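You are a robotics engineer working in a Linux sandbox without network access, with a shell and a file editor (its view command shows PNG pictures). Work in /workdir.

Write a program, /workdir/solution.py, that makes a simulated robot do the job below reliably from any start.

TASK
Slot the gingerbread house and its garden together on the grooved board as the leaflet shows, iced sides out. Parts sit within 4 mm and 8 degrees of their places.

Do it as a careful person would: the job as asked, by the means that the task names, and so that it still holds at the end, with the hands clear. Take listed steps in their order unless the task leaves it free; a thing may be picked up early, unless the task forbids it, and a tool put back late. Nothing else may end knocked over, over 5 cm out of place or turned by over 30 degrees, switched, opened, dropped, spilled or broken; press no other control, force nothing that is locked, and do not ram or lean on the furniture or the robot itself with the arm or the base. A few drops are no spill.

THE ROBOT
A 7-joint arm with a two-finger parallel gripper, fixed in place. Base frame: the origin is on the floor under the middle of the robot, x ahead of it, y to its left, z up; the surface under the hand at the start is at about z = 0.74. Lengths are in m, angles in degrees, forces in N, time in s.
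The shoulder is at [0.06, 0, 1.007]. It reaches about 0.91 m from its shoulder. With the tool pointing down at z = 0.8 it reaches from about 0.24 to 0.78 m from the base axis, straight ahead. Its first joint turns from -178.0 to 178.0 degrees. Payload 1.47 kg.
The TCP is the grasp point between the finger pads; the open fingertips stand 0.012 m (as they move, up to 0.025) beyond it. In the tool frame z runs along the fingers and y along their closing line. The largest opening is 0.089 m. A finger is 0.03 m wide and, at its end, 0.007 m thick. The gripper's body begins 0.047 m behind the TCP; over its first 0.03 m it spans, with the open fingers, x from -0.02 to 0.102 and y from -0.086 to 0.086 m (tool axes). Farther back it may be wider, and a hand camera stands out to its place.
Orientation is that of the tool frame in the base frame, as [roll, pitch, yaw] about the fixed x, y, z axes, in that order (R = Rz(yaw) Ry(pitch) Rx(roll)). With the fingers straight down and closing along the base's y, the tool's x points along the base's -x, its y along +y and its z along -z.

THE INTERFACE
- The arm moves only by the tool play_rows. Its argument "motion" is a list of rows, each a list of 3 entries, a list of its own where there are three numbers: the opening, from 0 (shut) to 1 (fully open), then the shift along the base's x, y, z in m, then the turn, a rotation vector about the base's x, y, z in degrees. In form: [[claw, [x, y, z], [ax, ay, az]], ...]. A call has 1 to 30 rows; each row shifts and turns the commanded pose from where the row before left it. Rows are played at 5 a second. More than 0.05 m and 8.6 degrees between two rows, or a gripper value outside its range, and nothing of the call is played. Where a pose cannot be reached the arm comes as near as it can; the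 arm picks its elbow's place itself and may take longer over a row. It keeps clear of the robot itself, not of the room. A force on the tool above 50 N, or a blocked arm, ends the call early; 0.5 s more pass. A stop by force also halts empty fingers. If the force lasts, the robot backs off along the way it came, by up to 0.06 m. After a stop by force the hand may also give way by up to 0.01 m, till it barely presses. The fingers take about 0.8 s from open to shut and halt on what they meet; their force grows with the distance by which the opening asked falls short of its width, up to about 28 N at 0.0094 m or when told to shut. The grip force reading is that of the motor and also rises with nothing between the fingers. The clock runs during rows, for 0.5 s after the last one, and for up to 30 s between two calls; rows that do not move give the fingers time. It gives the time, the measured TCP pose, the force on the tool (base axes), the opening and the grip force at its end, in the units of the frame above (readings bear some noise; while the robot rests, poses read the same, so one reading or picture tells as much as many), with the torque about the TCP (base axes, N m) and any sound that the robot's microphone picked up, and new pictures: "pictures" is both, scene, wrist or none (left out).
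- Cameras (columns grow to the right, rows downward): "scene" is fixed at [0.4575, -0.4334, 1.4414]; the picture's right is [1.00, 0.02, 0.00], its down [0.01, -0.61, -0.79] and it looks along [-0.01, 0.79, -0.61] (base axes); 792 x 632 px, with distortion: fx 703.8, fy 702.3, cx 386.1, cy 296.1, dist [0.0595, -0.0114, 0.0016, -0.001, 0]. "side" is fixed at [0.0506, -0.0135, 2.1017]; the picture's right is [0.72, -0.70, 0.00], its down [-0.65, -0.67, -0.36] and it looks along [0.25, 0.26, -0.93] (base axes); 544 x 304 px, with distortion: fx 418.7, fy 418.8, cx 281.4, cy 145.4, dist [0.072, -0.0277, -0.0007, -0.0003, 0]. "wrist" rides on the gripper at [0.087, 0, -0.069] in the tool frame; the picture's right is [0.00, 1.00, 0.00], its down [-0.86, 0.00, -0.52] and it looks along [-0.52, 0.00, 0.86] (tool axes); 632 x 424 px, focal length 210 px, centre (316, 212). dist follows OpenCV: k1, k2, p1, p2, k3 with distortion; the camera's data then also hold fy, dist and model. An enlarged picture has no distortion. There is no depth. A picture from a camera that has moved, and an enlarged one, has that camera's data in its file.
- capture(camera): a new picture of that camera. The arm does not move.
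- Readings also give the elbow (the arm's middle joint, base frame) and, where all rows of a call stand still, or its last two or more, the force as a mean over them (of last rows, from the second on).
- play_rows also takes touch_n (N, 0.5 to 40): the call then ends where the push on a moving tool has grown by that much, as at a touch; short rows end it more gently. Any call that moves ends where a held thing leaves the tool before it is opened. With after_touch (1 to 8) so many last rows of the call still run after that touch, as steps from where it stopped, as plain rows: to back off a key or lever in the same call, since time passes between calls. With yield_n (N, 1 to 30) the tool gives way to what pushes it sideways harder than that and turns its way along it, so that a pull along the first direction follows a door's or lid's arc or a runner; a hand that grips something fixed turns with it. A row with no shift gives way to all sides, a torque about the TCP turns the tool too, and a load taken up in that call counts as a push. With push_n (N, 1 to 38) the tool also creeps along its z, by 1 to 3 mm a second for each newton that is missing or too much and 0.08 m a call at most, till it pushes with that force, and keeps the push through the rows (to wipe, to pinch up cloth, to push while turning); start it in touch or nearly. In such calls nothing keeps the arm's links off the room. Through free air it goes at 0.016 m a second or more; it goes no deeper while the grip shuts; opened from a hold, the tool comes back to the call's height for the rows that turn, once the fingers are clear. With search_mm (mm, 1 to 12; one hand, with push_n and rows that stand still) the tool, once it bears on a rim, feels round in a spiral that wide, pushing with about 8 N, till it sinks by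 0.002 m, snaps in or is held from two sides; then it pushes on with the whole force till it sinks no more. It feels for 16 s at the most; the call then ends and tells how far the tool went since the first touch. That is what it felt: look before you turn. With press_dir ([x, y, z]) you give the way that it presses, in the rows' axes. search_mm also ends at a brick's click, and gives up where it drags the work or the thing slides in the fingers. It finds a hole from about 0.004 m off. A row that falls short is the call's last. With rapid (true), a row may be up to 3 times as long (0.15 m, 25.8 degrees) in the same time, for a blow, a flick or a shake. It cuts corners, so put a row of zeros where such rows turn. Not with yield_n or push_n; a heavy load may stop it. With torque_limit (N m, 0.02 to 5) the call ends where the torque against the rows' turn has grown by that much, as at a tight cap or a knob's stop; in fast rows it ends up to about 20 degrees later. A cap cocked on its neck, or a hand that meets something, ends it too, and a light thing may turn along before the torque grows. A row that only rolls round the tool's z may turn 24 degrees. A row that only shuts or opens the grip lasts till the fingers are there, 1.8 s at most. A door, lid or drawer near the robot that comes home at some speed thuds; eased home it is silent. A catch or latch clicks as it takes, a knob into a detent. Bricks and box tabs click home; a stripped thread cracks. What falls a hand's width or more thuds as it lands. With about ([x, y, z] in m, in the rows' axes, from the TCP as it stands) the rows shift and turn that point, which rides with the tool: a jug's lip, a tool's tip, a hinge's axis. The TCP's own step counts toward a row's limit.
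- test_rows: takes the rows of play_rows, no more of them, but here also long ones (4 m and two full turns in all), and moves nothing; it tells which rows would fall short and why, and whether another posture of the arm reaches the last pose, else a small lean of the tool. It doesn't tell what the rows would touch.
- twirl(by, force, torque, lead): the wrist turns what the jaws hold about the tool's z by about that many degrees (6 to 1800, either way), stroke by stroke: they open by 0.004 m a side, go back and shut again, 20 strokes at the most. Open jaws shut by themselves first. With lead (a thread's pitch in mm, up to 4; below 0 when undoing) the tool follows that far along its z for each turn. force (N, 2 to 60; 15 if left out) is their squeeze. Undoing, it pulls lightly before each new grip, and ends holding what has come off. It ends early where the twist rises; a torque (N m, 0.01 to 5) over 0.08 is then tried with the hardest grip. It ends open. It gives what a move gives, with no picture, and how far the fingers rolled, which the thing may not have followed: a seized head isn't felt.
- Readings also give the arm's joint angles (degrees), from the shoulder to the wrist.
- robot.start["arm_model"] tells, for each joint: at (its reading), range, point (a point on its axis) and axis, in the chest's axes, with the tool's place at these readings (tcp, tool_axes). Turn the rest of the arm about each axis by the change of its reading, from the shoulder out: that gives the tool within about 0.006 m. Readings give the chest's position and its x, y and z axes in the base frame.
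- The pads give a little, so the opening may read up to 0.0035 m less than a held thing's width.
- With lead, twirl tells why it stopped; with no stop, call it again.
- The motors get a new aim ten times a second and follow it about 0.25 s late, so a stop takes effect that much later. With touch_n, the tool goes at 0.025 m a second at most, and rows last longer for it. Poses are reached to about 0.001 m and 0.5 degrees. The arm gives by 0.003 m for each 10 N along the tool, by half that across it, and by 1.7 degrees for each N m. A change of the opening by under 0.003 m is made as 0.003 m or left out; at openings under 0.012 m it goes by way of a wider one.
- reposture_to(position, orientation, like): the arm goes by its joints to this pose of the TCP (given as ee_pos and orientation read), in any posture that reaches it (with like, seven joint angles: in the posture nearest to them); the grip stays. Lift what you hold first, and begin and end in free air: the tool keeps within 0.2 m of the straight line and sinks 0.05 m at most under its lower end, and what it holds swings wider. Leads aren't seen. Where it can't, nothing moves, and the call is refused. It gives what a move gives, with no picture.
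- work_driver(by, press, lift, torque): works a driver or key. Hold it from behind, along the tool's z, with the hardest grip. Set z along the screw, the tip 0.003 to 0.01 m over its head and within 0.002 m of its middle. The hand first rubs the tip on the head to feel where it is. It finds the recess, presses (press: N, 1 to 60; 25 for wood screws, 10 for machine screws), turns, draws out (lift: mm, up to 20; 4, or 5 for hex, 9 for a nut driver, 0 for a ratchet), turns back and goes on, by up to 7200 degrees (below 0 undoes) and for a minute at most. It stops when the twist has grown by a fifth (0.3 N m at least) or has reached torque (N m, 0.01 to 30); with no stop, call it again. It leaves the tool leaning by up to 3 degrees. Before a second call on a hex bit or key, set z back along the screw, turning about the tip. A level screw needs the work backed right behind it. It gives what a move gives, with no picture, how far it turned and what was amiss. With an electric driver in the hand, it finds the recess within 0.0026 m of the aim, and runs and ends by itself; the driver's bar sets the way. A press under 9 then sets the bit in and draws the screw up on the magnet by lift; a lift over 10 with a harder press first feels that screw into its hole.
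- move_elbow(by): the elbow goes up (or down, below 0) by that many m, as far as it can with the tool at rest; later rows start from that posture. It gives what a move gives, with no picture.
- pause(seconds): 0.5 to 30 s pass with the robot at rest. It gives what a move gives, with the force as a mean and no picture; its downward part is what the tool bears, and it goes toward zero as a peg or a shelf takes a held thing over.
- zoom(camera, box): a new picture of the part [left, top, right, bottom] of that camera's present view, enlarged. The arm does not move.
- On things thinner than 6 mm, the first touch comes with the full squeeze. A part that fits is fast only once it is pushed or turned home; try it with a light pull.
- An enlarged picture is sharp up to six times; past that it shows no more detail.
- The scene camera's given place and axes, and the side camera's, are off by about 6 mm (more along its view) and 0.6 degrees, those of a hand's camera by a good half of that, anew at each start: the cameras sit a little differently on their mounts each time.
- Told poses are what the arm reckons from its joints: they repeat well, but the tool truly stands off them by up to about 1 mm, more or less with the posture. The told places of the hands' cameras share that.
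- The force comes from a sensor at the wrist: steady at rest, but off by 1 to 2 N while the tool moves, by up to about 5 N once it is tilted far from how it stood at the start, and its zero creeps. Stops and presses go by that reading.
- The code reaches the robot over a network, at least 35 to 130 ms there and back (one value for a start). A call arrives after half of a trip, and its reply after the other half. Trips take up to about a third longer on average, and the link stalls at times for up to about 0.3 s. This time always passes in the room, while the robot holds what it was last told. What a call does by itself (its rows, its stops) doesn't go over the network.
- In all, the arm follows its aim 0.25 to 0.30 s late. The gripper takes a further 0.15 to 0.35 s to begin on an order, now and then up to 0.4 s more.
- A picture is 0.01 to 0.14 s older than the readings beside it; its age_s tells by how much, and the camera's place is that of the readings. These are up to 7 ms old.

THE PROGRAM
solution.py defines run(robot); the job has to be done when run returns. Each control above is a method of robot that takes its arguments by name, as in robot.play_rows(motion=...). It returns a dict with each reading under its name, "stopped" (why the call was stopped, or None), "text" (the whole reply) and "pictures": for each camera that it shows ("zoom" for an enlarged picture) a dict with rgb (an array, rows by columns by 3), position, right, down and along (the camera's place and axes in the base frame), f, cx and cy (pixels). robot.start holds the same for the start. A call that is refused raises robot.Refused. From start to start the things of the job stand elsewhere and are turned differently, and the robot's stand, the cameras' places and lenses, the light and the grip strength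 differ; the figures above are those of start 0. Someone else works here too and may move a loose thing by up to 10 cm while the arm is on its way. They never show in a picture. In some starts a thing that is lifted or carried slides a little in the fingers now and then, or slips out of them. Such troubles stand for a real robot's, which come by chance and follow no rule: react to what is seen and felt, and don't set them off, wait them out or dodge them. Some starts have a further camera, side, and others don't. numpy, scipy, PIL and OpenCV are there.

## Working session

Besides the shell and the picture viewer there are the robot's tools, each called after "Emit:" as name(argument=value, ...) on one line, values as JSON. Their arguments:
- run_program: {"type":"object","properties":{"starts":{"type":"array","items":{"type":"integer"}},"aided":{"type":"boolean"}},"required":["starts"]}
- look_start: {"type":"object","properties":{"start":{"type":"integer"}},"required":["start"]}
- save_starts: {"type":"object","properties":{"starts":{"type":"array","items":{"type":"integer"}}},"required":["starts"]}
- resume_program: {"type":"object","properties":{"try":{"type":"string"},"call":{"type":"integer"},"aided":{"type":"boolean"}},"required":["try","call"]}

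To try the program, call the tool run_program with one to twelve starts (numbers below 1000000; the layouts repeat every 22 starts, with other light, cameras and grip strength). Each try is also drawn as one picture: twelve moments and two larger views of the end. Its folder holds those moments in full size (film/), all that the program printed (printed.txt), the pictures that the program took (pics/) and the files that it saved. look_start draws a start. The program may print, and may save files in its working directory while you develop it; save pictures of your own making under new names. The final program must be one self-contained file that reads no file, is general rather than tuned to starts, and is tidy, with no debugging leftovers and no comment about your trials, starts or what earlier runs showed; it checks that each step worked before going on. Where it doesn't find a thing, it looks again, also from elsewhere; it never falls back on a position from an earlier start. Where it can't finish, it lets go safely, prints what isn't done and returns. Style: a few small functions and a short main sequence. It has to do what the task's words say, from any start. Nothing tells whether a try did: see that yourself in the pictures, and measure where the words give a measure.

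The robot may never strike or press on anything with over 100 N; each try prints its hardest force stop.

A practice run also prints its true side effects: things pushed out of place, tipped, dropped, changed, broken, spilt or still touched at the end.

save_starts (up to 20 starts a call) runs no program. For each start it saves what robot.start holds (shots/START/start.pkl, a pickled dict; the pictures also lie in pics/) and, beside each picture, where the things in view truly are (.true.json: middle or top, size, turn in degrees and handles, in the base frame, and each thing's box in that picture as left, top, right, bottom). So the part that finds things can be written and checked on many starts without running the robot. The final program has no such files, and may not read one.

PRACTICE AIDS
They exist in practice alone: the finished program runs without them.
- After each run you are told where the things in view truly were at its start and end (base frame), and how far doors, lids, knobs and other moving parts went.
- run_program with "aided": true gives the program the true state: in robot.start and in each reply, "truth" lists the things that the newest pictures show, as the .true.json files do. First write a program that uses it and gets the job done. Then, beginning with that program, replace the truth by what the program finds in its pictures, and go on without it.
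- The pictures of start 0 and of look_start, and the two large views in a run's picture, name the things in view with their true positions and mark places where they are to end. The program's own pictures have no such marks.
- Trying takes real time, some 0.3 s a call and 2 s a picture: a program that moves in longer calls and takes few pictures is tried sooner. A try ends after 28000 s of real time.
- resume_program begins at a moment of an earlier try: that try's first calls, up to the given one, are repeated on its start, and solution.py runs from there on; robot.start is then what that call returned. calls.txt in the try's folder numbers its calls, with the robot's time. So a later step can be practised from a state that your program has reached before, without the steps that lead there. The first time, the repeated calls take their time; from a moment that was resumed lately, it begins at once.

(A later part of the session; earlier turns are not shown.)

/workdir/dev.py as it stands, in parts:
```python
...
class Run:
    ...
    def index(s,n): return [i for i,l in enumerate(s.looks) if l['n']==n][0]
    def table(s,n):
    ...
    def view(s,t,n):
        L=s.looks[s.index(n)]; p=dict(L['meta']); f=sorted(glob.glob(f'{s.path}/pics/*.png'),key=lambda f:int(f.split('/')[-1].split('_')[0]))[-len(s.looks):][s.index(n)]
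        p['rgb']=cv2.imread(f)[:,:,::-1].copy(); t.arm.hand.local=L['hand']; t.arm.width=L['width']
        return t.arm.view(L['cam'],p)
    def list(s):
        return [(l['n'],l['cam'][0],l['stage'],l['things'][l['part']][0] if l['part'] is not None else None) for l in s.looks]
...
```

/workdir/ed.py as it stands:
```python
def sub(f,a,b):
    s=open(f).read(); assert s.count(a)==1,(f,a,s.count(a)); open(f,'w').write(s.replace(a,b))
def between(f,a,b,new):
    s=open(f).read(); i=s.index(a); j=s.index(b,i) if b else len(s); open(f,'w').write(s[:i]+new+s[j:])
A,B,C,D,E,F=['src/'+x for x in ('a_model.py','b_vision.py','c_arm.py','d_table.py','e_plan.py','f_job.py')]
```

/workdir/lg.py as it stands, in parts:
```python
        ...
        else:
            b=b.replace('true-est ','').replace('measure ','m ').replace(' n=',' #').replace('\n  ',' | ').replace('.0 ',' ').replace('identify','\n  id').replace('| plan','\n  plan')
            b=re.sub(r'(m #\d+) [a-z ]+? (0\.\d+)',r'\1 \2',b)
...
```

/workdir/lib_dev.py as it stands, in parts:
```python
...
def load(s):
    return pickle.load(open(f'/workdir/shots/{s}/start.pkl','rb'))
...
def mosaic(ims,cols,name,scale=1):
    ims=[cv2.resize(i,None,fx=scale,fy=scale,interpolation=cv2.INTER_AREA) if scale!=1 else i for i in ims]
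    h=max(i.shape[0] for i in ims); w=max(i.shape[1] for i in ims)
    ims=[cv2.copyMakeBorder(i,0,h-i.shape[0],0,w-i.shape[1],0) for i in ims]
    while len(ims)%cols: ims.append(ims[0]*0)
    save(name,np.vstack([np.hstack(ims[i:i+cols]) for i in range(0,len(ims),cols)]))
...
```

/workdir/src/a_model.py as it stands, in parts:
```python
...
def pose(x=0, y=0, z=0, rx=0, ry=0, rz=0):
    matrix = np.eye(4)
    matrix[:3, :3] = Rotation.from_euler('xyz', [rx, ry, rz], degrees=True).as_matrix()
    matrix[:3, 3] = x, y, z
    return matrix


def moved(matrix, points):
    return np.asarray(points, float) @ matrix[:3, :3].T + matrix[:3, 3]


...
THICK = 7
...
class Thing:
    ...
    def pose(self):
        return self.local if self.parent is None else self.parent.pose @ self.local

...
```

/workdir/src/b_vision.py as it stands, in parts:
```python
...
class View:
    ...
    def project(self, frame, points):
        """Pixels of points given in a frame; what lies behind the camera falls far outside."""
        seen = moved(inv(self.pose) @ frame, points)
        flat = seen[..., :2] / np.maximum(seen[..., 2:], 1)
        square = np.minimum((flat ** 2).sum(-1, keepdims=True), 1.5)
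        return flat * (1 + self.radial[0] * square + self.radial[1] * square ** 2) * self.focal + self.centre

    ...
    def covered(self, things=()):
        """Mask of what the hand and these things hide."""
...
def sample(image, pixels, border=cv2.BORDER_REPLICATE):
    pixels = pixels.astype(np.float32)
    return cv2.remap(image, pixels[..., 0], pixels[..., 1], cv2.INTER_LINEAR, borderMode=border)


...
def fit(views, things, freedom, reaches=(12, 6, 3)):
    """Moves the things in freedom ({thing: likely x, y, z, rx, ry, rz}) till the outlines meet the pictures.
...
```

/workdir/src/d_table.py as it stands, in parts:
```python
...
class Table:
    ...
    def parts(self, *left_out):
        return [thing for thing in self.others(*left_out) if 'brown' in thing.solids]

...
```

```bash
cd /workdir && f(){ grep -v -e REPOSTURE -e '^  > ' runs/047_start$1/dev.log | sed 's/true-est //' | cut -c1-150; }; f 66 | awk '/^== wall/{c++} c>=1' | sed -n '1,62p'; echo; f 68 | awk '/^== fence/{c++} c>=2' | sed -n '1,16p'; f 54 | awk '/^== dog/{c++} c>=1' | head -30
```

```text
== wall n=59
  plan F0 > board 0 depth 100
  measure n=62 wall 0.84 [-0.6 -0.5 0.0] yaw 0 tilt 0
  held n=65 w 6.0/7.0
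  LET FALL at [475 347 956]
  identify n=86 wall False 0.19 [457 297 811] [475 347 880] normal [-0.80 -0.60 -0.00] [-4.1 22.4 -157.0] yaw 90 tilt 77
  identify n=94 wall False 0.22 [419 349 815] [475 347 880] normal [-0.80 -0.60 -0.00] [-4.1 22.4 -157.0] yaw 90 tilt 77
  identify n=102 wall False 0.24 [477 339 795] [475 347 880] normal [-0.80 -0.60 -0.00] [-4.1 22.4 -157.0] yaw 90 tilt 77
  iced 0.492
  identify n=118 wall True 0.94 [461 330 762] [438 360 754] normal [0.14 -0.19 -0.97] [0.6 0.9 -1.1] yaw 0 tilt 77
  review n=118 2
  measure n=126 window gable 0.09 [1.2 -21.0 -2.7] yaw 0 tilt 20
  iced -0.026
  identify n=142 window gable True 0.88 [481 271 815] [467 289 752] normal [-0.56 0.76 0.34] [0.7 0.5 -0.3] yaw 1 tilt 20
  measure n=150 door gable 0.14 [-0.6 -21.3 -2.8] yaw 0 tilt 19
  iced 0.028
  identify n=166 door gable True 0.92 [406 372 815] [419 355 751] normal [0.57 -0.76 0.32] [0.2 -1.0 -0.1] yaw 0 tilt 19
  no plan
  no plan
  no drag
== window gable n=166
  plan F20 > board 0 depth 12
  measure n=169 window gable 0.88 [0.4 1.1 -0.3] yaw 0 tilt 20
  held n=172 w 6.0/7.0
  measure n=174 board 0.85 [0.1 0.5 -0.1] yaw 0 tilt 0
  touch n=177 [0.2 0.8 16.5 0.4 -0.0 -0.1]
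  pressed [0.8 -1.2 13.7 -0.6 -0.1 -0.1]
  touch n=181 [-2.9 -0.4 15.2 -0.2 0.4 -0.1]
  pressed [-2.6 -2.1 13.8 -0.9 0.1 -0.2]
  touch n=185 [1.6 -0.0 15.3 0.2 0.4 0.4]
  pressed [1.8 -1.2 14.2 -0.4 0.2 0.2]
  touch n=189 [-0.2 2.4 15.2 0.3 0.1 0.1]
  pressed [0.2 2.4 14.8 0.3 -0.0 0.1]
  touch n=193 [-0.5 -1.9 15.1 -0.0 0.1 -0.2]
  pressed [-0.8 -2.7 13.4 -0.2 0.1 -0.2]
  touch n=197 [0.1 0.7 15.6 0.1 0.3 -0.2]
  pressed [0.8 -0.7 14.0 -0.1 0.2 0.1]
  measure n=209 window gable 0.11 [-0.4 -26.0 -55.8] yaw 0 tilt 73
  iced -0.205
  identify n=225 window gable True 0.94 [484 265 764] [523 213 744] normal [-0.16 0.19 -0.97] [0.3 -0.8 2.1] yaw -0 tilt 73
  review n=225 2
  in place False [-0.7 -27.8 -57.0 -75.6 0.2 0.6]
  no plan
  drag tilt 0 [7 -39 0]
  iced -0.249
  identify n=246 window gable True 0.94 [492 223 758] [531 170 744] normal [-0.13 0.18 -0.98] [-0.1 2.8 0.7] yaw 0 tilt 78
  review n=246 5
  measure n=254 wall 0.97 [0.1 0.8 -1.0] yaw 0 tilt 82
  measure n=262 door gable 0.27 [0.1 -59.0 -36.0] yaw 0 tilt 90
  iced -0.136
  identify n=278 door gable True 0.95 [380 407 764] [420 353 763] normal [0.00 -0.00 1.00] [0.4 -1.0 1.2] yaw 0 tilt 90
== wall n=278
  no plan
== window gable n=278
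  plan E37 > board 40 depth 12
  measure n=282 window gable 0.92 [0.1 2.4 0.3] yaw 0 tilt 78
  reach n=285 True [-0.1 0.8 1.5]
  held n=287 w 71.2/75.6
  measure n=290 board 0.94 [-0.3 -4.9 1.5] yaw 0 tilt 1
  touch n=294 [-0.4 -0.0 -0.6 0.1 0.2 0.3]
  measure n=305 window gable 0.08 [-1.2 36.2 -48.8] yaw 1 tilt 91
  iced 0.249

== fence n=348
  plan F10 > board 11 depth 12
  measure n=351 fence 0.41 [0.3 0.2 0.0] yaw 0 tilt 0
  measure n=351 rack 0.77 [1.8 -0.0 0.0] yaw 0 tilt 0
  held n=354 w 5.9/7.0
  LET FALL at [566 231 836]
  identify n=375 fence True 0.98 [537 229 761] [549 217 766] normal [-0.25 0.24 0.94] [-0.0 -0.4 0.5] yaw -180 tilt 109
  review n=375 10
  no plan
  drag tilt 40 [-15 -13 0]
  identify n=396 fence True 0.98 [519 219 760] [532 207 764] normal [-0.21 0.21 0.96] [0.2 -0.6 0.5] yaw 180 tilt 106
  review n=396 10
  drag tilt 40 [17 10 0]
  identify n=417 fence True 0.98 [535 231 759] [547 218 766] normal [-0.22 0.24 0.95] [0.1 -0.7 -0.7] yaw 180 tilt 108
  review n=417 10
  no plan
== dog n=450
  no plan
  no drag
  identify n=674 dog True 0.89 [155 494 779] [156 494 748] normal [0.70 0.71 -0.00] [0.5 -0.4 -0.2] yaw -0 tilt 0
  review n=674 0
  plan F10 > board 10 depth 12
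  measure n=681 dog 0.72 [-0.1 0.1 -0.2] yaw -0 tilt 0
  held n=684 w 5.3/7.0
  measure n=686 board 0.83 [-0.8 -0.1 -9.5] yaw 0 tilt 9
  touch n=689 [0.4 0.9 13.9 0.3 0.1 -0.1]
  pressed [0.4 1.0 13.6 -0.3 0.8 -0.1]
  touch n=693 [-3.1 -1.5 14.1 -0.2 -0.3 0.4]
  pressed [-3.0 -0.8 13.5 -0.4 0.6 0.4]
  touch n=697 [1.8 -1.3 14.1 -0.1 0.0 0.2]
  pressed [2.2 -1.2 13.5 -0.7 0.8 -0.1]
  touch n=701 [-1.3 -0.1 13.6 -0.3 0.3 0.5]
  pressed [-1.3 0.4 13.2 -0.5 1.5 0.3]
  touch n=705 [-0.3 -1.6 14.1 -0.3 -0.6 -0.2]
  pressed [-0.5 -1.5 13.7 -0.4 0.2 -0.2]
  touch n=709 [-0.1 -1.3 13.9 -0.3 -0.1 0.1]
  pressed [0.0 -1.0 13.4 -0.5 0.4 0.6]
  measure n=721 dog 0.66 [0.4 -0.3 1.9] yaw 0 tilt 7
  in place True [-0.4 -1.1 2.6 0.8 -5.7 0.1]
  review n=729 12
```

```bash
cd /workdir && python - <<'E'
import glob,os,re,pickle
import numpy as np
tot=0
for d in sorted(glob.glob('runs/0[2-4]*')):
    if not os.path.exists(d+'/dev.log') or not os.path.exists(d+'/looks.pkl'): continue
    log=open(d+'/dev.log').read(); parts=len(re.findall('  held n=',log))
    if parts<1: continue
    tot+=parts
    calls=pickle.load(open(d+'/looks.pkl','rb'))['calls']
    ev=[]
    for b in log.split('== ')[1:]:
        name=b.split(' n=')[0]
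        for m in re.finditer(r'! (\d+) stopped in row (\d+): the held thing left',b):
            n=int(m[1]); c=[c for c in calls if c[0]==n][0]
            if c[3]['grasp_force']<2 and c[3]['width']*1000<c[2]['motion'][0][0]*89+3 and len(c[2]['motion'])>3:
                held=[int(x) for x in re.findall(r'held n=(\d+) w (\S+)',b) and re.findall(r'held n=(\d+)',b) if int(x)<=n]
                ev.append('%s(+%s row%s z%.0f w%.0f)'%(name,n-held[-1] if held else '?',m[2],c[3]['ee_pos'][2]*1e3,c[3]['width']*1e3))
    slid=[m for m in re.findall(r'measure n=\d+ board \S+ true-est \[(\S+) (\S+) (\S+)\]',log) if abs(float(m[2]))>4 and abs(float(m[2]))<30]
    if ev or slid: print(d[5:],parts,ev,'slid',[m[2] for m in slid])
print(tot)
E
cat t_adv.py phys.py | cut -c1-220
```

```text
030_start5 8 [] slid ['-5.9']
031_start1 12 [] slid ['-7.3', '-12.4']
031_start6 13 ['chimney(+1 row5 z927 w20)'] slid ['-4.9']
032_start5 11 [] slid ['-14.0']
032_start6 17 ['chimney(+1 row16 z959 w20)'] slid ['-11.4']
033_start29 11 ['short tree(+77 row3 z778 w41)'] slid []
033_start32 9 [] slid ['-11.6']
037_start51 6 [] slid ['-6.6']
037_start54 16 [] slid ['-6.9']
038_start46 14 [] slid ['-4.3']
041_start44 19 ['short tree(+29 row6 z796 w39)'] slid []
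042_start30 32 [] slid ['5.8']
042_start50 18 [] slid ['5.5']
042_start54 13 [] slid ['-7.6']
047_start54 15 [] slid ['-6.1', '-20.7', '-5.3', '-9.5']
810
import phys,os,dev
from phys import *
G=dev.__dict__
def play(seed,show=False):
    t,w,jobs,k,s=restore(seed); out=[]
    t0,_,_=table_at(s,0); home={i:x.local for i,x in enumerate(t0.things)}; par={i:x.parent and t0.things.index(x.parent) for i,x in enumerate(t0.things)}
    rest={x:(t.things[par[i]] if par[i] else None,home[i]) for i,x in enumerate(t.things) if x in t.parts()}
    if any(moved(p.pose,p.middle)[2]<700 for p in t.parts()): return s,jobs[k].part.name,['FLOOR']
    def sync():
        w.sync()
        for x,(p,l) in rest.items():
            if p and p.name=='rack' and apart(p.pose@l,x.pose)[0]<6 and apart(p.pose@l,x.pose)[1]<15: x.hand_over(p,x.pose)
        for j in jobs:
            if in_place(t,j): j.part.hand_over(t.board,j.part.pose)
    def put(x,P): w.put(x,raised(P,0.3)); w.run(0.6); sync()
    def shift(t,job,away=None):
        part=job.part; strays=[j for j in jobs if j is not job and j.part.parent is None and j.part.kind!='chimney']
        plain=away is None and not strays and (part.parent and part.parent.name=='rack' and rest[part][1] is home[t.things.index(part)] or part.kind=='chimney' and jobs[k] is not job)
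        if not plain:
            m=plan(t,*job,away); out.append(part.name[:4]*(job is not jobs[k])+':'+(kind(t,part,m,job.place) if m else 'none')+'*'*(away is not None))
            if not m: return False
        if plain or out[-1].endswith('home'): put(part,t.board.pose@job.place)
        else: rest[part]=m[2][:2]; put(part,pose_of(m[2]))
        return True
    def drag_(t,job):
        part=job.part; m=plan_drag(t,part)
        if not m: return False
        start,end=m; P0=part.pose; part.dragged.append((P0,end))
        T,hit=w.stroke([shifted(start,-55*start[:3,2]),start,raised(start,-22)],touch=3,speed=25)
        if hit: T,_=w.stroke([T,shifted(T,moved(end-P0,part.middle)*(1.1,1.1,0))],press=4,speed=40)
        w.stroke([T,raised(T,8),shifted(T,8*UP-55*T[:3,2])],speed=100); w.run(.5); sync()
        out.append('drag%d/%d'%(norm(moved(end-P0,part.middle)[:2]),norm(moved(part.pose-P0,part.middle)[:2]))); return True
    def recover_(*a):
        raise Trouble('standing z%d lean %d'%(moved(a[1].part.pose,a[1].part.middle)[2],lean_of(a[1].part.pose)))
    G.update(shift_part=shift,drag=drag_,recover=recover_); t.review=t.look_round=lambda *a:None
    sync()
    try: build(t,jobs)
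    except Trouble as e:
        out.append('TROUBLE '+str(e)); pickle.dump((s,k,w.d.qpos.copy()),open(f'/tmp/fall{seed+1000}.pkl','wb'))
    return s,jobs[k].part.name,out
if __name__=='__main__':
    seeds=range(int(sys.argv[2]),252,2) if sys.argv[1]=='all' else map(int,sys.argv[1:])
    for seed in seeds:
        if not os.path.exists(f'/tmp/fall{seed}.pkl'): continue
        t0=time.time(); s,n,out=play(seed); print(seed,s,n,*out,'%.0fs'%(time.time()-t0),flush=True)
"""my own rough physics model, for making fallen-part states and trying pushes offline"""
from t_plan import *
import mujoco
def convex_pieces(o):
    o=[np.array(p,float) for p in o]; o=[p for i,p in enumerate(o) if norm(p-o[i-1])>1e-6]
    if cv2.contourArea(np.float32(o),True)<0: o=o[::-1]
    cr=lambda a,b,c:(b[0]-a[0])*(c[1]-a[1])-(b[1]-a[1])*(c[0]-a[0])
    idx=list(range(len(o))); tris=[]
    while len(idx)>3:
        best=None
        for k in range(len(idx)):
            a,b,c=(o[idx[(k+d)%len(idx)]] for d in (-1,0,1))
            if cr(a,b,c)<=1e-9: continue
            if any(min(cr(a,b,o[j]),cr(b,c,o[j]),cr(c,a,o[j]))>=-1e-9 for j in idx if j not in (idx[k-1],idx[k],idx[(k+1)%len(idx)])): continue
            if best is None or norm(a-c)<best[0]: best=(norm(a-c),k)
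        k=best[1]; tris.append([idx[k-1],idx[k],idx[(k+1)%len(idx)]]); idx.pop(k)
    tris.append(idx); area=lambda P:cv2.contourArea(cv2.convexHull(np.float32([o[i] for i in P])))
    tris=[set(t) for t in tris if area(t)>1e-3]; go=True
    while go:
        go=False
        for a,b in itertools.combinations(tris,2):
            if len(a&b)>=2 and abs(area(a|b)-area(a)-area(b))<0.01: tris.remove(a); tris.remove(b); tris.append(a|b); go=True; break
    return [np.array([o[i] for i in P]) for P in tris]
def quat(P): q=Rotation.from_matrix(P[:3,:3]).as_quat(); return np.r_[q[3],q[:3]]
S_=lambda v:' '.join('%.6g'%x for x in np.ravel(v))
class World:
    def __init__(s,t):
        s.t=t; s.free=[x for x in t.things if x.name!='leaflet']; A=[];B=[]
        for i,x in enumerate(t.things):
            if 'brown' in x.solids:
                h=x.cloud[:,1].max(); sol=[prism(p,-h,h) for p in convex_pieces(OUTLINES[x.kind])]
            else: sol=[q for g in x.solids.values() for q in g]
            if x.name=='board': sol[-1]=box(-150,150,-100,100,-10,0)
            if x.name=='rack': sol[0]=sol[0].copy(); sol[0][0,:,2]=-8
            G=''
            for j,q in enumerate(sol):
                A.append(f'<mesh name="m{i}_{j}" vertex="{S_(q/1e3)}"/>'); G+=f'<geom type="mesh" mesh="m{i}_{j}" density="{700 if "brown" in x.solids else 900}"/>'
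            B.append(f'<body name="b{i}" pos="{S_(x.pose[:3,3]/1e3)}" quat="{S_(quat(x.pose))}">{"<freejoint/>"*(x in s.free)}{G}</body>')
        (cx,cy),(w,h),a=cv2.minAreaRect(t.corners)
        B.append(f'<geom type="box" size="{w/2e3} {h/2e3} .02" pos="{cx/1e3} {cy/1e3} .72" euler="0 0 {a}"/><geom type="plane" size="3 3 1"/>')
        G=''.join(f'<geom type="box" friction="1.2" priority="1" density="2000" pos="{S_((b[::2]+b[1::2])/2e3)}" size="{S_((b[1::2]-b[::2])/2e3)}"/>' for b in hand_boxes(10)[:8])
        B.append(f'<body name="hand" pos="0 0 2" gravcomp="1"><freejoint/>{G}</body>')
        s.m=mujoco.MjModel.from_xml_string(f'<mujoco><option timestep="0.001" cone="elliptic" impratio="3" integrator="implicitfast"><flag multiccd="enable"/></option><default><geom friction="0.6" solref="0.004 1"/></def
        s.d=mujoco.MjData(s.m); s.hand=s.m.body('hand').id; s.aim=None
    def put(s,x,P,v=(0,0,0,0,0,0)):
        i=s.free.index(x) if x!='hand' else len(s.free); s.d.qpos[7*i:7*i+7]=np.r_[P[:3,3]/1e3,quat(P)]; s.d.qvel[6*i:6*i+6]=v
    def get(s,x):
        i=s.free.index(x) if x!='hand' else len(s.free); q=s.d.qpos[7*i:7*i+7]; P=pose(*q[:3]*1e3); P[:3,:3]=Rotation.from_quat(np.r_[q[4:],q[3]]).as_matrix(); return P
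    def run(s,T): s.put('hand',pose(z=2000)); mujoco.mj_step(s.m,s.d,int(T*1000))
    def stroke(s,way,press=0,touch=0,speed=40):
        """the hand follows poses on springs; gives the index at which the touch force was met"""
        i=len(s.free); s.put('hand',way[0]); R=quat(way[0]); pts=[way[0][:3,3]]
        for a,b in zip(way,way[1:]): pts+=list(np.linspace(a[:3,3],b[:3,3],max(2,int(apart(a,b)[0]/speed*500)))[1:])
        top=0
        for p in pts:
            e=p/1e3-s.d.qpos[7*i:7*i+3]; F=3000*e-60*s.d.qvel[6*i:6*i+3]; top=max(top,norm(F))
            if press: F[2]=-press-30*s.d.qvel[6*i+2]
            s.d.qfrc_applied[6*i:6*i+3]=F; s.d.qpos[7*i+3:7*i+7]=R; s.d.qvel[6*i+3:6*i+6]=0; mujoco.mj_step(s.m,s.d,2)
            if touch and norm(3000*e)>touch+2.4: break
        s.d.qfrc_applied[:]=0; return s.get('hand'),bool(touch and norm(3000*e)>touch+2.4)
    def sync(s):
        for x in s.free:
            if x.grooves: x.local=s.get(x)
        for x in s.free:
            if not x.grooves:
                x.hand_over(None,s.get(x))
def jobs_of(t): return allot(t)
def scenario(seed):
    rng=np.random.default_rng(seed); s=rng.integers(11); k=seed%12
    t0,_,_=table_at(s,0); t=t0; jobs=allot(t)
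    for part,place,depth in jobs[:k]: part.hand_over(t.board,raised(t.board.pose@place,0.1))
    part,place,depth=jobs[k]; w=World(t); w.run(0.15); 
    m=plan(t,part,place,depth); grip,start,spot=m; held=inv(grip.tool)
    above=raised(pose_of(spot)@grip.tool,spot.depth+30); lifted=raised(start,14)
    cloud=t.cloud(above,part,radius=900); things=cKDTree(cloud)
    for height in np.arange(max(lifted[2,3],above[2,3]),1100,15):
        way=crossing(lifted,above,height,(0,0,0)); points=np.vstack([moved(tool@held,part.cloud[::4]) for tool in way])
        if points[:,2].min()>770 and things.query(points,distance_upper_bound=22)[0].min()>22 and all(clearance(tool,6,cloud)>20 for tool in way): break
    way=[lifted]+t.arm.route(lifted,above,height,(0,0,0)); way=[p for a,b in zip(way,way[1:]) for p in line(a,b,45)]
    i=rng.integers(len(way)-1); P=way[i]@held; v=(way[i+1]@held-P)[:3,3]*5/1e3*rng.uniform(.5,1)
    w.put(part,P@pose(*part.middle)@pose(0,0,0,*rng.normal(size=3)*(2,5,2))@pose(*-part.middle),np.r_[v,rng.normal(size=3)*(0.7,1.5,0.5)]); w.run(1.6); w.sync()
    return t,w,jobs,k,s
def draw(t,centre,scale=1.6,size=400):
    im=np.full((size,size,3),(90,110,130),np.uint8); F=[]
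    V=pose(rx=-20)
    for x in t.things:
        for col,g in x.solids.items():
            for q in g:
                W=moved(V,moved(x.pose,q)-centre); n=q.shape[1]
                for f in [W[0],W[1]]+[np.array([W[0,i],W[0,i-1],W[1,i-1],W[1,i]]) for i in range(n)]:
                    nn=sum(np.cross(f[i-1],f[i]) for i in range(len(f))); sh=0.5+0.5*abs(nn@(0.3,0.3,0.9))/(norm(nn)+1e-9)
                    F.append(((col not in('white',) and q is not g[0] or col in('brown','green'),f[:,2].mean()+20*(col=='brown')),f,np.array(dict(brown=(190,110,60),icing=(255,255,255),white=(230,230,230),green=(40,130,5
    for _,f,c in sorted(F,key=lambda a:a[0]):
        p=np.int32(f[:,:2]*(scale,-scale)+size/2); cv2.fillPoly(im,[p],c.tolist()); cv2.polylines(im,[p],True,(c*.6).tolist())
    return im
def restore(seed):
    s,k,q=pickle.load(open(f'/tmp/fall{seed}.pkl','rb')); t,_,_=table_at(s,0); jobs=allot(t); w=World(t); w.d.qpos[:]=q; w.sync(); return t,w,jobs,k,s
def kind(t,part,m,place):
    grip,start,spot=m; P=pose_of(spot)
    final=spot.parent is t.board and norm((spot.local-place)[:3,3])<12 and (part.kind=='roof' and spot.depth==10 or any(apart(spot.local,place@a)[1]<4.5 for a in alike(part)))
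    final|=part.kind=='roof' and spot.depth==10
    return '%s%d>%s'%('E' if grip.edgewise else 'F',tilt(start),'home' if final else 'bed' if spot.parent is None else spot.parent.name[0]+('up' if abs(P[2,2])>.9 else 'side'))
if __name__=='__main__':
    for seed in range(int(sys.argv[1]),int(sys.argv[2])):
        t0=time.time(); t,w,jobs,k,s=scenario(seed); part=jobs[k][0]
        pickle.dump((s,k,w.d.qpos.copy()),open(f'/tmp/fall{seed}.pkl','wb'))
        print(seed,s,part.name,moved(part.pose,part.middle).round(),part.pose[2,1].round(2),[p.name for p,pl,_ in jobs[:k] if not in_place(t,p,pl)],'%.0fs'%(time.time()-t0),flush=True)
```

```bash
cd /workdir && ls runs | wc -l; grep -H -i -E "slipped|left the" runs/*/printed.txt | cut -c1-130; echo; grep -H "held thing left" runs/0[12]*/dev.log | grep -v "row 3" | cut -c1-120 | head -20; python - <<'E'
import glob,re,collections,numpy as np
A=collections.defaultdict(list)
for f in glob.glob('/workdir/runs/0[34]*/dev.log'):
    for b in open(f).read().split('== ')[1:]:
        name=b.split(' n=')[0].split()[-1]
        for m in re.findall(r'in place True \[(.*)\]',b):
            v=np.array(m.split(),float); a=np.linalg.norm(v[3:])
            if a<20: A[name].append((np.linalg.norm(v[:3]),a))
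for k,v in A.items():
    v=np.array(v); print(k,len(v),'dist',np.sort(v[:,0])[-4:].round(1),'angle',np.sort(v[:,1])[-6:].round(1))
E
```

```text
110
runs/018_start9/printed.txt:Looking for the short tree: it slipped out of the fingers.
runs/027_start0/printed.txt:0.81 5 0.02 w 0.072 gf 0.2 F [-0.6, -0.3, 0.6] [0.4995, 0.1938, 0.8639] stopped in row 5: the held thi
runs/031_start5/printed.txt:Looking for the wall: it slipped out of the fingers.
runs/031_start6/printed.txt:Looking for the chimney: it slipped out of the fingers.
runs/032_start4/printed.txt:Looking for the wall: it slipped out of the fingers.
runs/032_start5/printed.txt:Looking for the fence: it slipped out of the fingers.
runs/032_start6/printed.txt:Looking for the roof: it slipped out of the fingers.
runs/032_start6/printed.txt:Looking for the chimney: it slipped out of the fingers.
runs/032_start6/printed.txt:Looking for the tall tree: it slipped out of the fingers.
runs/032_start6/printed.txt:Looking for the tall tree: it slipped out of the fingers.
runs/033_start24/printed.txt:Looking for the short tree: it slipped out of the fingers.
runs/033_start25/printed.txt:Looking for the roof: it slipped out of the fingers.
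runs/033_start25/printed.txt:Looking for the roof: it slipped out of the fingers.
runs/033_start29/printed.txt:Looking for the short tree: it slipped out of the fingers.
runs/033_start29/printed.txt:Looking for the short tree: it slipped out of the fingers.
runs/033_start29/printed.txt:Looking for the short tree: it slipped out of the fingers.
runs/038_start51/printed.txt:Looking for the fence: it slipped out of the fingers.
runs/041_start44/printed.txt:Looking for the short tree: it slipped out of the fingers.

runs/011_start9/dev.log:   ! 25 stopped in row 6: the held thing left the tool; the commanded pose is now the measured o
runs/012_start7/dev.log:   ! 167 stopped in row 11: the held thing left the tool; the commanded pose is now the measured
runs/018_start9/dev.log:   ! 186 stopped in row 17: the held thing left the tool; the commanded pose is now the measured
gable 116 dist [2.5 2.7 2.8 2.8] angle [0.6 0.6 0.7 0.7 0.7 0.8]
wall 102 dist [2.3 2.3 2.5 3. ] angle [1.2 1.3 1.3 1.4 1.4 1.8]
roof 94 dist [2.6 2.7 2.7 2.8] angle [1.1 1.2 1.2 1.2 1.2 1.6]
chimney 27 dist [1.9 2.  2.  2.3] angle [1.9 2.  2.  2.  2.3 2.3]
tree 49 dist [2.  2.2 2.5 2.6] angle [0.6 0.6 0.7 0.7 0.7 1. ]
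fence 35 dist [2.1 2.2 2.8 3.4] angle [1.4 1.5 1.6 2.  2.1 2.2]
dog 34 dist [1.7 1.8 1.9 2.9] angle [1.6 1.6 2.  2.2 2.2 5.8]
```

```bash
cd /workdir && cat > t_v.py <<'E'
from dev import *
# rectified iced faces of the gables, from the close looks after placing
ims=[]
for d in ('039_start66','039_start69'):
    r=Run(d)
    for name in ('window gable','door gable'):
        ns=[n for n,c,st,p in r.list() if st=='placed' and p==name][:4]
        t,part=r.table(ns[-1])
        for n in ns:
            v=r.view(t,n); toward=moved(inv(part.pose),v.pose[:3,3])-part.middle; side=np.sign(toward[1])
            grid=np.stack(np.meshgrid(np.arange(-75,75,0.5),0,np.arange(140,0,-0.5)),-1)[0].swapaxes(0,1)
            im=sample(v.rgb,v.project(part.pose,grid+(0,side*4,0)),cv2.BORDER_CONSTANT).clip(0,255).astype(np.uint8).copy()
            cv2.putText(im,'%s %.2f'%(name[0],toward[1]/norm(toward)),(3,20),0,0.6,(255,255,0),2); ims.append(im)
mosaic(ims,4,'v')
E
python t_v.py
```

```text
(no output)
```

View /workdir/pics/v.png

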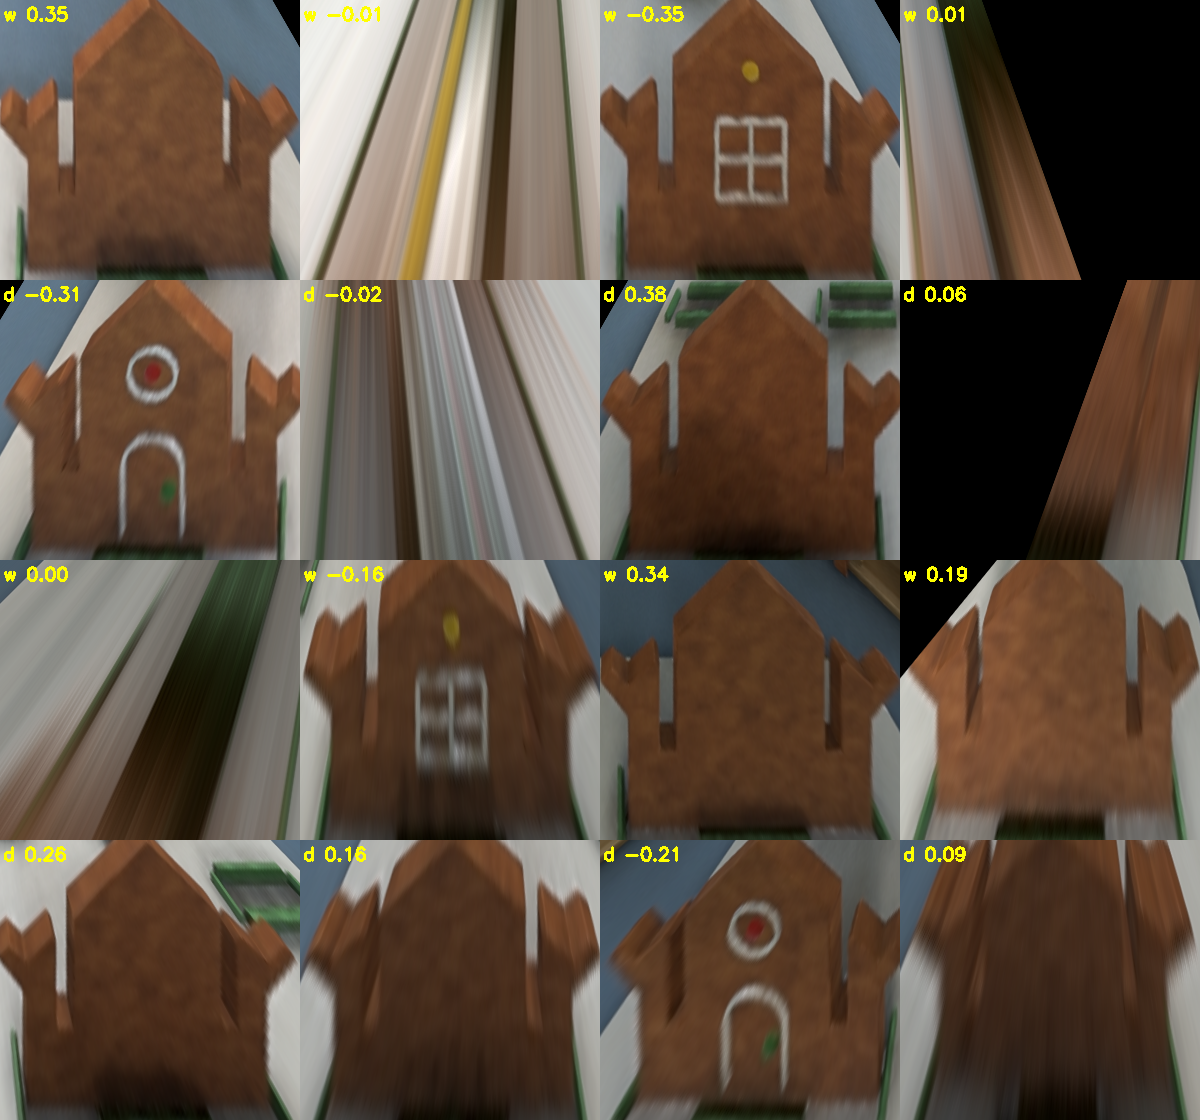

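```bash
cd /workdir && python - <<'E'
from ed import *
between(B,'def iced_behind','\n# ----' if '\n# ----' in open(B).read()[200:] else None,'''def icing(part, views, others, bands):
    """Yields for each view the face that it sees (-1 or 1), the iced share of each band (z0, z1), and its weight."""
    heights = np.arange(15, 2 * part.middle[2] - 15, 0.5)
    patch = np.stack(np.meshgrid(np.arange(-24, 24, 0.5), 0, heights), -1)[0]
    for view in views:
        toward = moved(inv(part.pose), view.pose[:3, 3]) - part.middle
        side = np.sign(toward[1])
        pixels = view.project(part.pose, patch + (0, side * THICK / 2, 0))
        before = [other for other in others if moved(inv(part.pose) @ other.pose, other.middle)[1] * side > 0]
        clear = sample(1 - cv2.dilate(view.covered(before), np.ones((9, 9), np.uint8)), pixels, cv2.BORDER_CONSTANT) > 0
        seen = [clear & (heights > low) & (heights < high) for low, high in bands]
        if all(band.any() for band in seen):
            green = sample(view.rgb[..., 1], pixels)
            yield (side, [(green[band] > 1.5 * np.median(green[band])).mean() for band in seen],
                   clear.mean() * (toward[1] / norm(toward)) ** 2)


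def iced_behind(part, views, others):
    """How much the views speak for the icing being on a part's +y face; below zero, they speak for its -y face."""
    votes = [(side * (min(iced, 0.1) - 0.045) * weight, weight)
             for side, (iced,), weight in icing(part, views, others, [(22, 60)])]
    evidence, weight = np.sum([(0, 0.03)] + votes, 0)
    return 20 * evidence / weight


def gable_name(part, views, others):
    """Which gable the icing shows this to be; None if it cannot be seen."""
    votes = [((window - ring) * weight, weight)
             for side, (window, ring), weight in icing(part, views, others, [(66, 78), (86, 98)]) if side < 0]
    evidence, weight = np.sum([(0, 0.03)] + votes, 0)
    gable_name.e = evidence / weight
    return None if abs(evidence) < 0.04 * weight else 'window gable' if evidence > 0 else 'door gable'

''')
E
tail -c 300 src/b_vision.py; cat > t_v.py <<'E'
from dev import *
import os,re
res=collections.defaultdict(list)
for d in sorted(glob.glob('/workdir/runs/03[79]*')+glob.glob('/workdir/runs/04[127]*')+glob.glob('/workdir/runs/038*')):
    if not os.path.exists(d+'/looks.pkl'): continue
    r=Run(d); log=open(d+'/dev.log').read(); L=[x[0] for x in r.list()]
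    for kind_,n,name,share in re.findall(r'(measure|identify) n=(\d+) (\w+ gable|wall|roof) (?:True )?(0\.\d+)',log):
        n=int(n)
        if n not in L or float(share)<0.65 or r.looks[r.index(n)]['key']!='zoom' or r.index(n)+1>=len(L): continue
        i=r.index(n); t,_=r.table(L[i+1]); t0,_=r.table(n)
        c=t0.arm.hand.pose; vs=[r.view(t,m) for m in L[i-3:i+1]]
        ps=[p for p in t.parts() if p.name==name and p.parent is not t.arm.hand]
        if not ps: continue
        part=min(ps,key=lambda p:sum(norm(v.project(p.pose,p.middle)-v.size/2) for v in vs))
        if fit(vs,t.things,{part:(0.1,)*6},(3,))[part]<0.5: continue
        if len(res[name,kind_])>70: continue
        e=iced_behind(part,vs,t.parts(part)); g=None
        if 'gable' in name: gable_name(part,vs,t.parts(part)); g=gable_name.e
        res[name,kind_].append((e,g,d[-11:],n))
for k,v in sorted(res.items()):
    v.sort(key=lambda x:-x[0]); print(k,len(v),'iced median %.2f'%np.median([x[0] for x in v]),[('%.2f'%x[0],x[2],x[3]) for x in v[:4]])
    if v[0][1] is not None:
        v.sort(key=lambda x:x[1]*(1 if 'window' in k[0] else -1)); print('    name median %.3f'%np.median([x[1] for x in v]),[('%.3f'%x[1],x[2],x[3]) for x in v[:3]],np.round([x[1] for x in v[3:22]],2))
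E
time python t_v.py
```

```text
       for side, (window, ring), weight in icing(part, views, others, [(66, 78), (86, 98)]) if side < 0]
    evidence, weight = np.sum([(0, 0.03)] + votes, 0)
    gable_name.e = evidence / weight
    return None if abs(evidence) < 0.04 * weight else 'window gable' if evidence > 0 else 'door gable'

('door gable', 'identify') 26 iced median -0.89 [('-0.69', '037_start49', 99), ('-0.85', '047_start66', 166), ('-0.85', '037_start30', 71), ('-0.85', '047_start70', 133)]
    name median 0.000 [('0.002', '037_start49', 99), ('0.000', '037_start52', 157), ('0.000', '042_start50', 112)] [ 0.    0.    0.    0.    0.    0.    0.    0.    0.    0.    0.    0.   -0.   -0.01 -0.09 -0.1  -0.1  -0.1  -0.11]
('door gable', 'measure') 45 iced median -0.87 [('0.15', '041_start44', 124), ('-0.79', '037_start30', 92), ('-0.79', '041_start47', 59), ('-0.79', '042_start47', 59)]
    name median -0.089 [('0.188', '047_start70', 221), ('0.165', '047_start70', 176), ('0.000', '038_start49', 288)] [ 0.    0.    0.    0.    0.    0.    0.    0.   -0.03 -0.04 -0.04 -0.05 -0.05 -0.06 -0.06 -0.07 -0.08 -0.08 -0.09]
('roof', 'identify') 39 iced median -1.02 [('-0.71', '042_start30', 856), ('-0.72', '042_start50', 251), ('-0.84', '042_start48', 349), ('-0.89', '042_start48', 66)]
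('roof', 'measure') 54 iced median -1.08 [('-0.85', '038_start30', 383), ('-0.86', '042_start50', 376), ('-0.87', '041_start47', 270), ('-0.87', '038_start51', 250)]
('wall', 'identify') 28 iced median -0.89 [('-0.69', '038_start30', 285), ('-0.69', '047_start32', 330), ('-0.70', '042_start30', 342), ('-0.73', '047_start70', 85)]
('wall', 'measure') 71 iced median -0.81 [('0.33', '039_start71', 107), ('0.31', '038_start49', 356), ('0.30', '047_start49', 383), ('-0.15', '041_start53', 256)]
('window gable', 'identify') 19 iced median -1.09 [('0.74', '047_start70', 109), ('-0.84', '047_start66', 142), ('-0.85', '037_start52', 95), ('-0.87', '038_start49', 175)]
    name median 0.164 [('-0.020', '047_start66', 142), ('-0.000', '037_start52', 95), ('0.000', '047_start70', 109)] [0.   0.   0.07 0.1  0.15 0.16 0.16 0.17 0.17 0.17 0.17 0.17 0.18 0.18 0.19 0.2 ]
('window gable', 'measure') 51 iced median -0.91 [('0.94', '047_start70', 199), ('-0.77', '037_start52', 42), ('-0.77', '037_start52', 116), ('-0.77', '037_start30', 44)]
    name median 0.177 [('-0.040', '047_start32', 212), ('-0.002', '047_start54', 39), ('0.000', '047_start70', 199)] [0.   0.01 0.02 0.04 0.06 0.12 0.12 0.13 0.14 0.15 0.16 0.16 0.16 0.16 0.16 0.17 0.17 0.17 0.17]
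real	1m50.660s
user	1m43.027s
sys	0m2.298s
```

```bash
cd /workdir && cat > t_v2.py <<'E'
from dev import *
ims=[]
for d,n,name in (('039_start71',107,'wall'),('041_start44',124,'door gable'),('047_start32',212,'window gable'),('047_start54',39,'window gable')):
    r=Run(d); L=[x[0] for x in r.list()]; i=r.index(n); t,_=r.table(L[i+1]); vs=[r.view(t,m) for m in L[i-3:i+1]]
    part=min([p for p in t.parts() if p.name==name],key=lambda p:sum(norm(v.project(p.pose,p.middle)-v.size/2) for v in vs))
    print(d,[(int(s),np.round(b,2).tolist(),round(float(w),3)) for s,b,w in icing(part,vs,t.parts(part),[(22,60)]+[(66,78),(86,98)]*(name!='wall'))])
    for v in vs:
        toward=moved(inv(part.pose),v.pose[:3,3])-part.middle; side=np.sign(toward[1])
        grid=np.stack(np.meshgrid(np.arange(-75,75,0.75),0,np.arange(140,0,-0.75)),-1)[0].swapaxes(0,1)
        im=sample(v.rgb,v.project(part.pose,grid+(0,side*4,0)),cv2.BORDER_CONSTANT).clip(0,255).astype(np.uint8).copy()
        cv2.putText(im,'%s %.2f'%(name[:2],toward[1]/norm(toward)),(3,20),0,0.6,(255,255,0),2); ims.append(im)
mosaic(ims,4,'v')
E
python t_v2.py
```

```text
039_start71 [(-1, [0.01], 0.003), (-1, [0.26], 0.021), (1, [0.2], 0.111), (1, [0.0], 0.039)]
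041_start44 [(-1, [0.15, 0.0, 0.12], 0.104), (-1, [0.05, 0.27, 0.32], 0.001), (1, [0.13, 0.0, 0.0], 0.138), (1, [0.04, 0.0, 0.0], 0.001)]
047_start32 [(1, [0.0, 0.0, 0.0], 0.081), (-1, [0.06, 0.0, 0.1], 0.012), (1, [0.0, 0.0, 0.0], 0.021), (1, [0.0, 0.0, 0.0], 0.238)]
047_start54 [(1, [0.0, 0.0, 0.0], 0.079), (-1, [0.12, 0.09, 0.08], 0.014), (1, [0.0, 0.0, 0.0], 0.02), (1, [0.0, 0.0, 0.0], 0.236)]
```

View /workdir/pics/v.png

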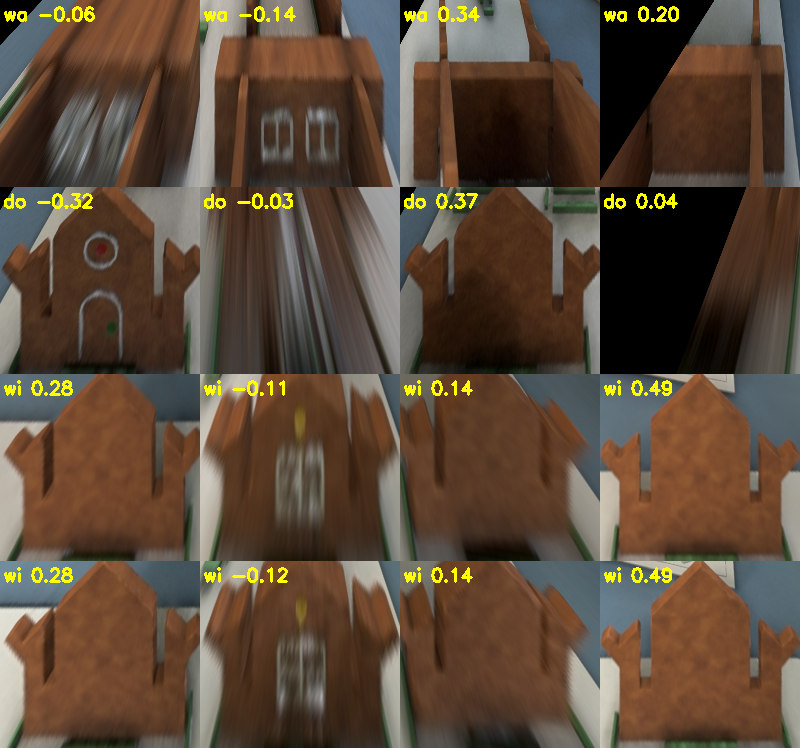

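```bash
cd /workdir && python - <<'E'
from ed import *
sub(B,'''            green = sample(view.rgb[..., 1], pixels)
            yield (side, [(green[band] > 1.5 * np.median(green[band])).mean() for band in seen],
                   clear.mean() * (toward[1] / norm(toward)) ** 2)
''','''            red, green, _ = np.moveaxis(sample(view.rgb, pixels) + 4, -1, 0)
            iced = (green > 1.3 * np.median(green[clear])) & (green / red > 1.25 * np.median((green / red)[clear]))
            yield side, [iced[band].mean() for band in seen], clear.mean() * (toward[1] / norm(toward)) ** 2
''')
sub(B,'''    votes = [((window - ring) * weight, weight)
             for side, (window, ring), weight in icing(part, views, others, [(66, 78), (86, 98)]) if side < 0]
''','''    votes = [((window - ring) * weight, weight) for side, (window, ring), weight
             in icing(part, views, others, [(66, 78), (86, 98)]) if side < 0 and weight > 0.04]
''')
E
time python t_v.py
```

```text
('door gable', 'identify') 26 iced median -0.89 [('-0.69', '037_start49', 99), ('-0.85', '047_start66', 166), ('-0.85', '047_start70', 133), ('-0.85', '037_start30', 71)]
    name median 0.000 [('0.000', '037_start49', 99), ('0.000', '047_start66', 166), ('0.000', '047_start70', 133)] [ 0.    0.    0.    0.    0.    0.    0.    0.    0.    0.    0.    0.    0.    0.   -0.1  -0.11 -0.11 -0.11 -0.13]
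('door gable', 'measure') 45 iced median -0.87 [('-0.79', '042_start30', 158), ('-0.79', '041_start47', 59), ('-0.79', '042_start47', 59), ('-0.80', '039_start69', 60)]
    name median 0.000 [('0.216', '047_start70', 221), ('0.199', '047_start70', 176), ('0.000', '042_start30', 158)] [0. 0. 0. 0. 0. 0. 0. 0. 0. 0. 0. 0. 0. 0. 0. 0. 0. 0. 0.]
('roof', 'identify') 39 iced median -0.89 [('-0.67', '042_start50', 251), ('-0.71', '042_start30', 856), ('-0.79', '037_start51', 201), ('-0.79', '037_start51', 305)]
('roof', 'measure') 54 iced median -1.08 [('-0.85', '038_start51', 174), ('-0.85', '038_start30', 383), ('-0.86', '042_start50', 376), ('-0.87', '041_start47', 270)]
('wall', 'identify') 28 iced median -0.89 [('-0.47', '047_start32', 330), ('-0.49', '038_start30', 285), ('-0.53', '047_start70', 85), ('-0.55', '042_start30', 342)]
('wall', 'measure') 71 iced median -0.78 [('-0.02', '041_start53', 256), ('-0.11', '038_start46', 160), ('-0.19', '042_start30', 305), ('-0.44', '041_start53', 120)]
('window gable', 'identify') 19 iced median -1.09 [('0.74', '047_start70', 109), ('-0.84', '047_start66', 142), ('-0.85', '037_start52', 95), ('-0.87', '038_start49', 175)]
    name median 0.198 [('0.000', '047_start70', 109), ('0.000', '047_start66', 142), ('0.000', '037_start52', 95)] [0.   0.   0.18 0.18 0.19 0.19 0.2  0.2  0.21 0.21 0.21 0.21 0.23 0.23 0.25 0.26]
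('window gable', 'measure') 51 iced median -0.91 [('0.94', '047_start70', 199), ('-0.77', '037_start52', 42), ('-0.77', '037_start52', 116), ('-0.77', '037_start30', 44)]
    name median 0.205 [('0.000', '047_start70', 199), ('0.000', '047_start32', 212), ('0.000', '041_start47', 38)] [0.   0.   0.   0.   0.   0.   0.   0.   0.17 0.18 0.19 0.2  0.2  0.2  0.2  0.2  0.2  0.2  0.2 ]
real	1m46.652s
user	1m40.918s
sys	0m1.993s
```

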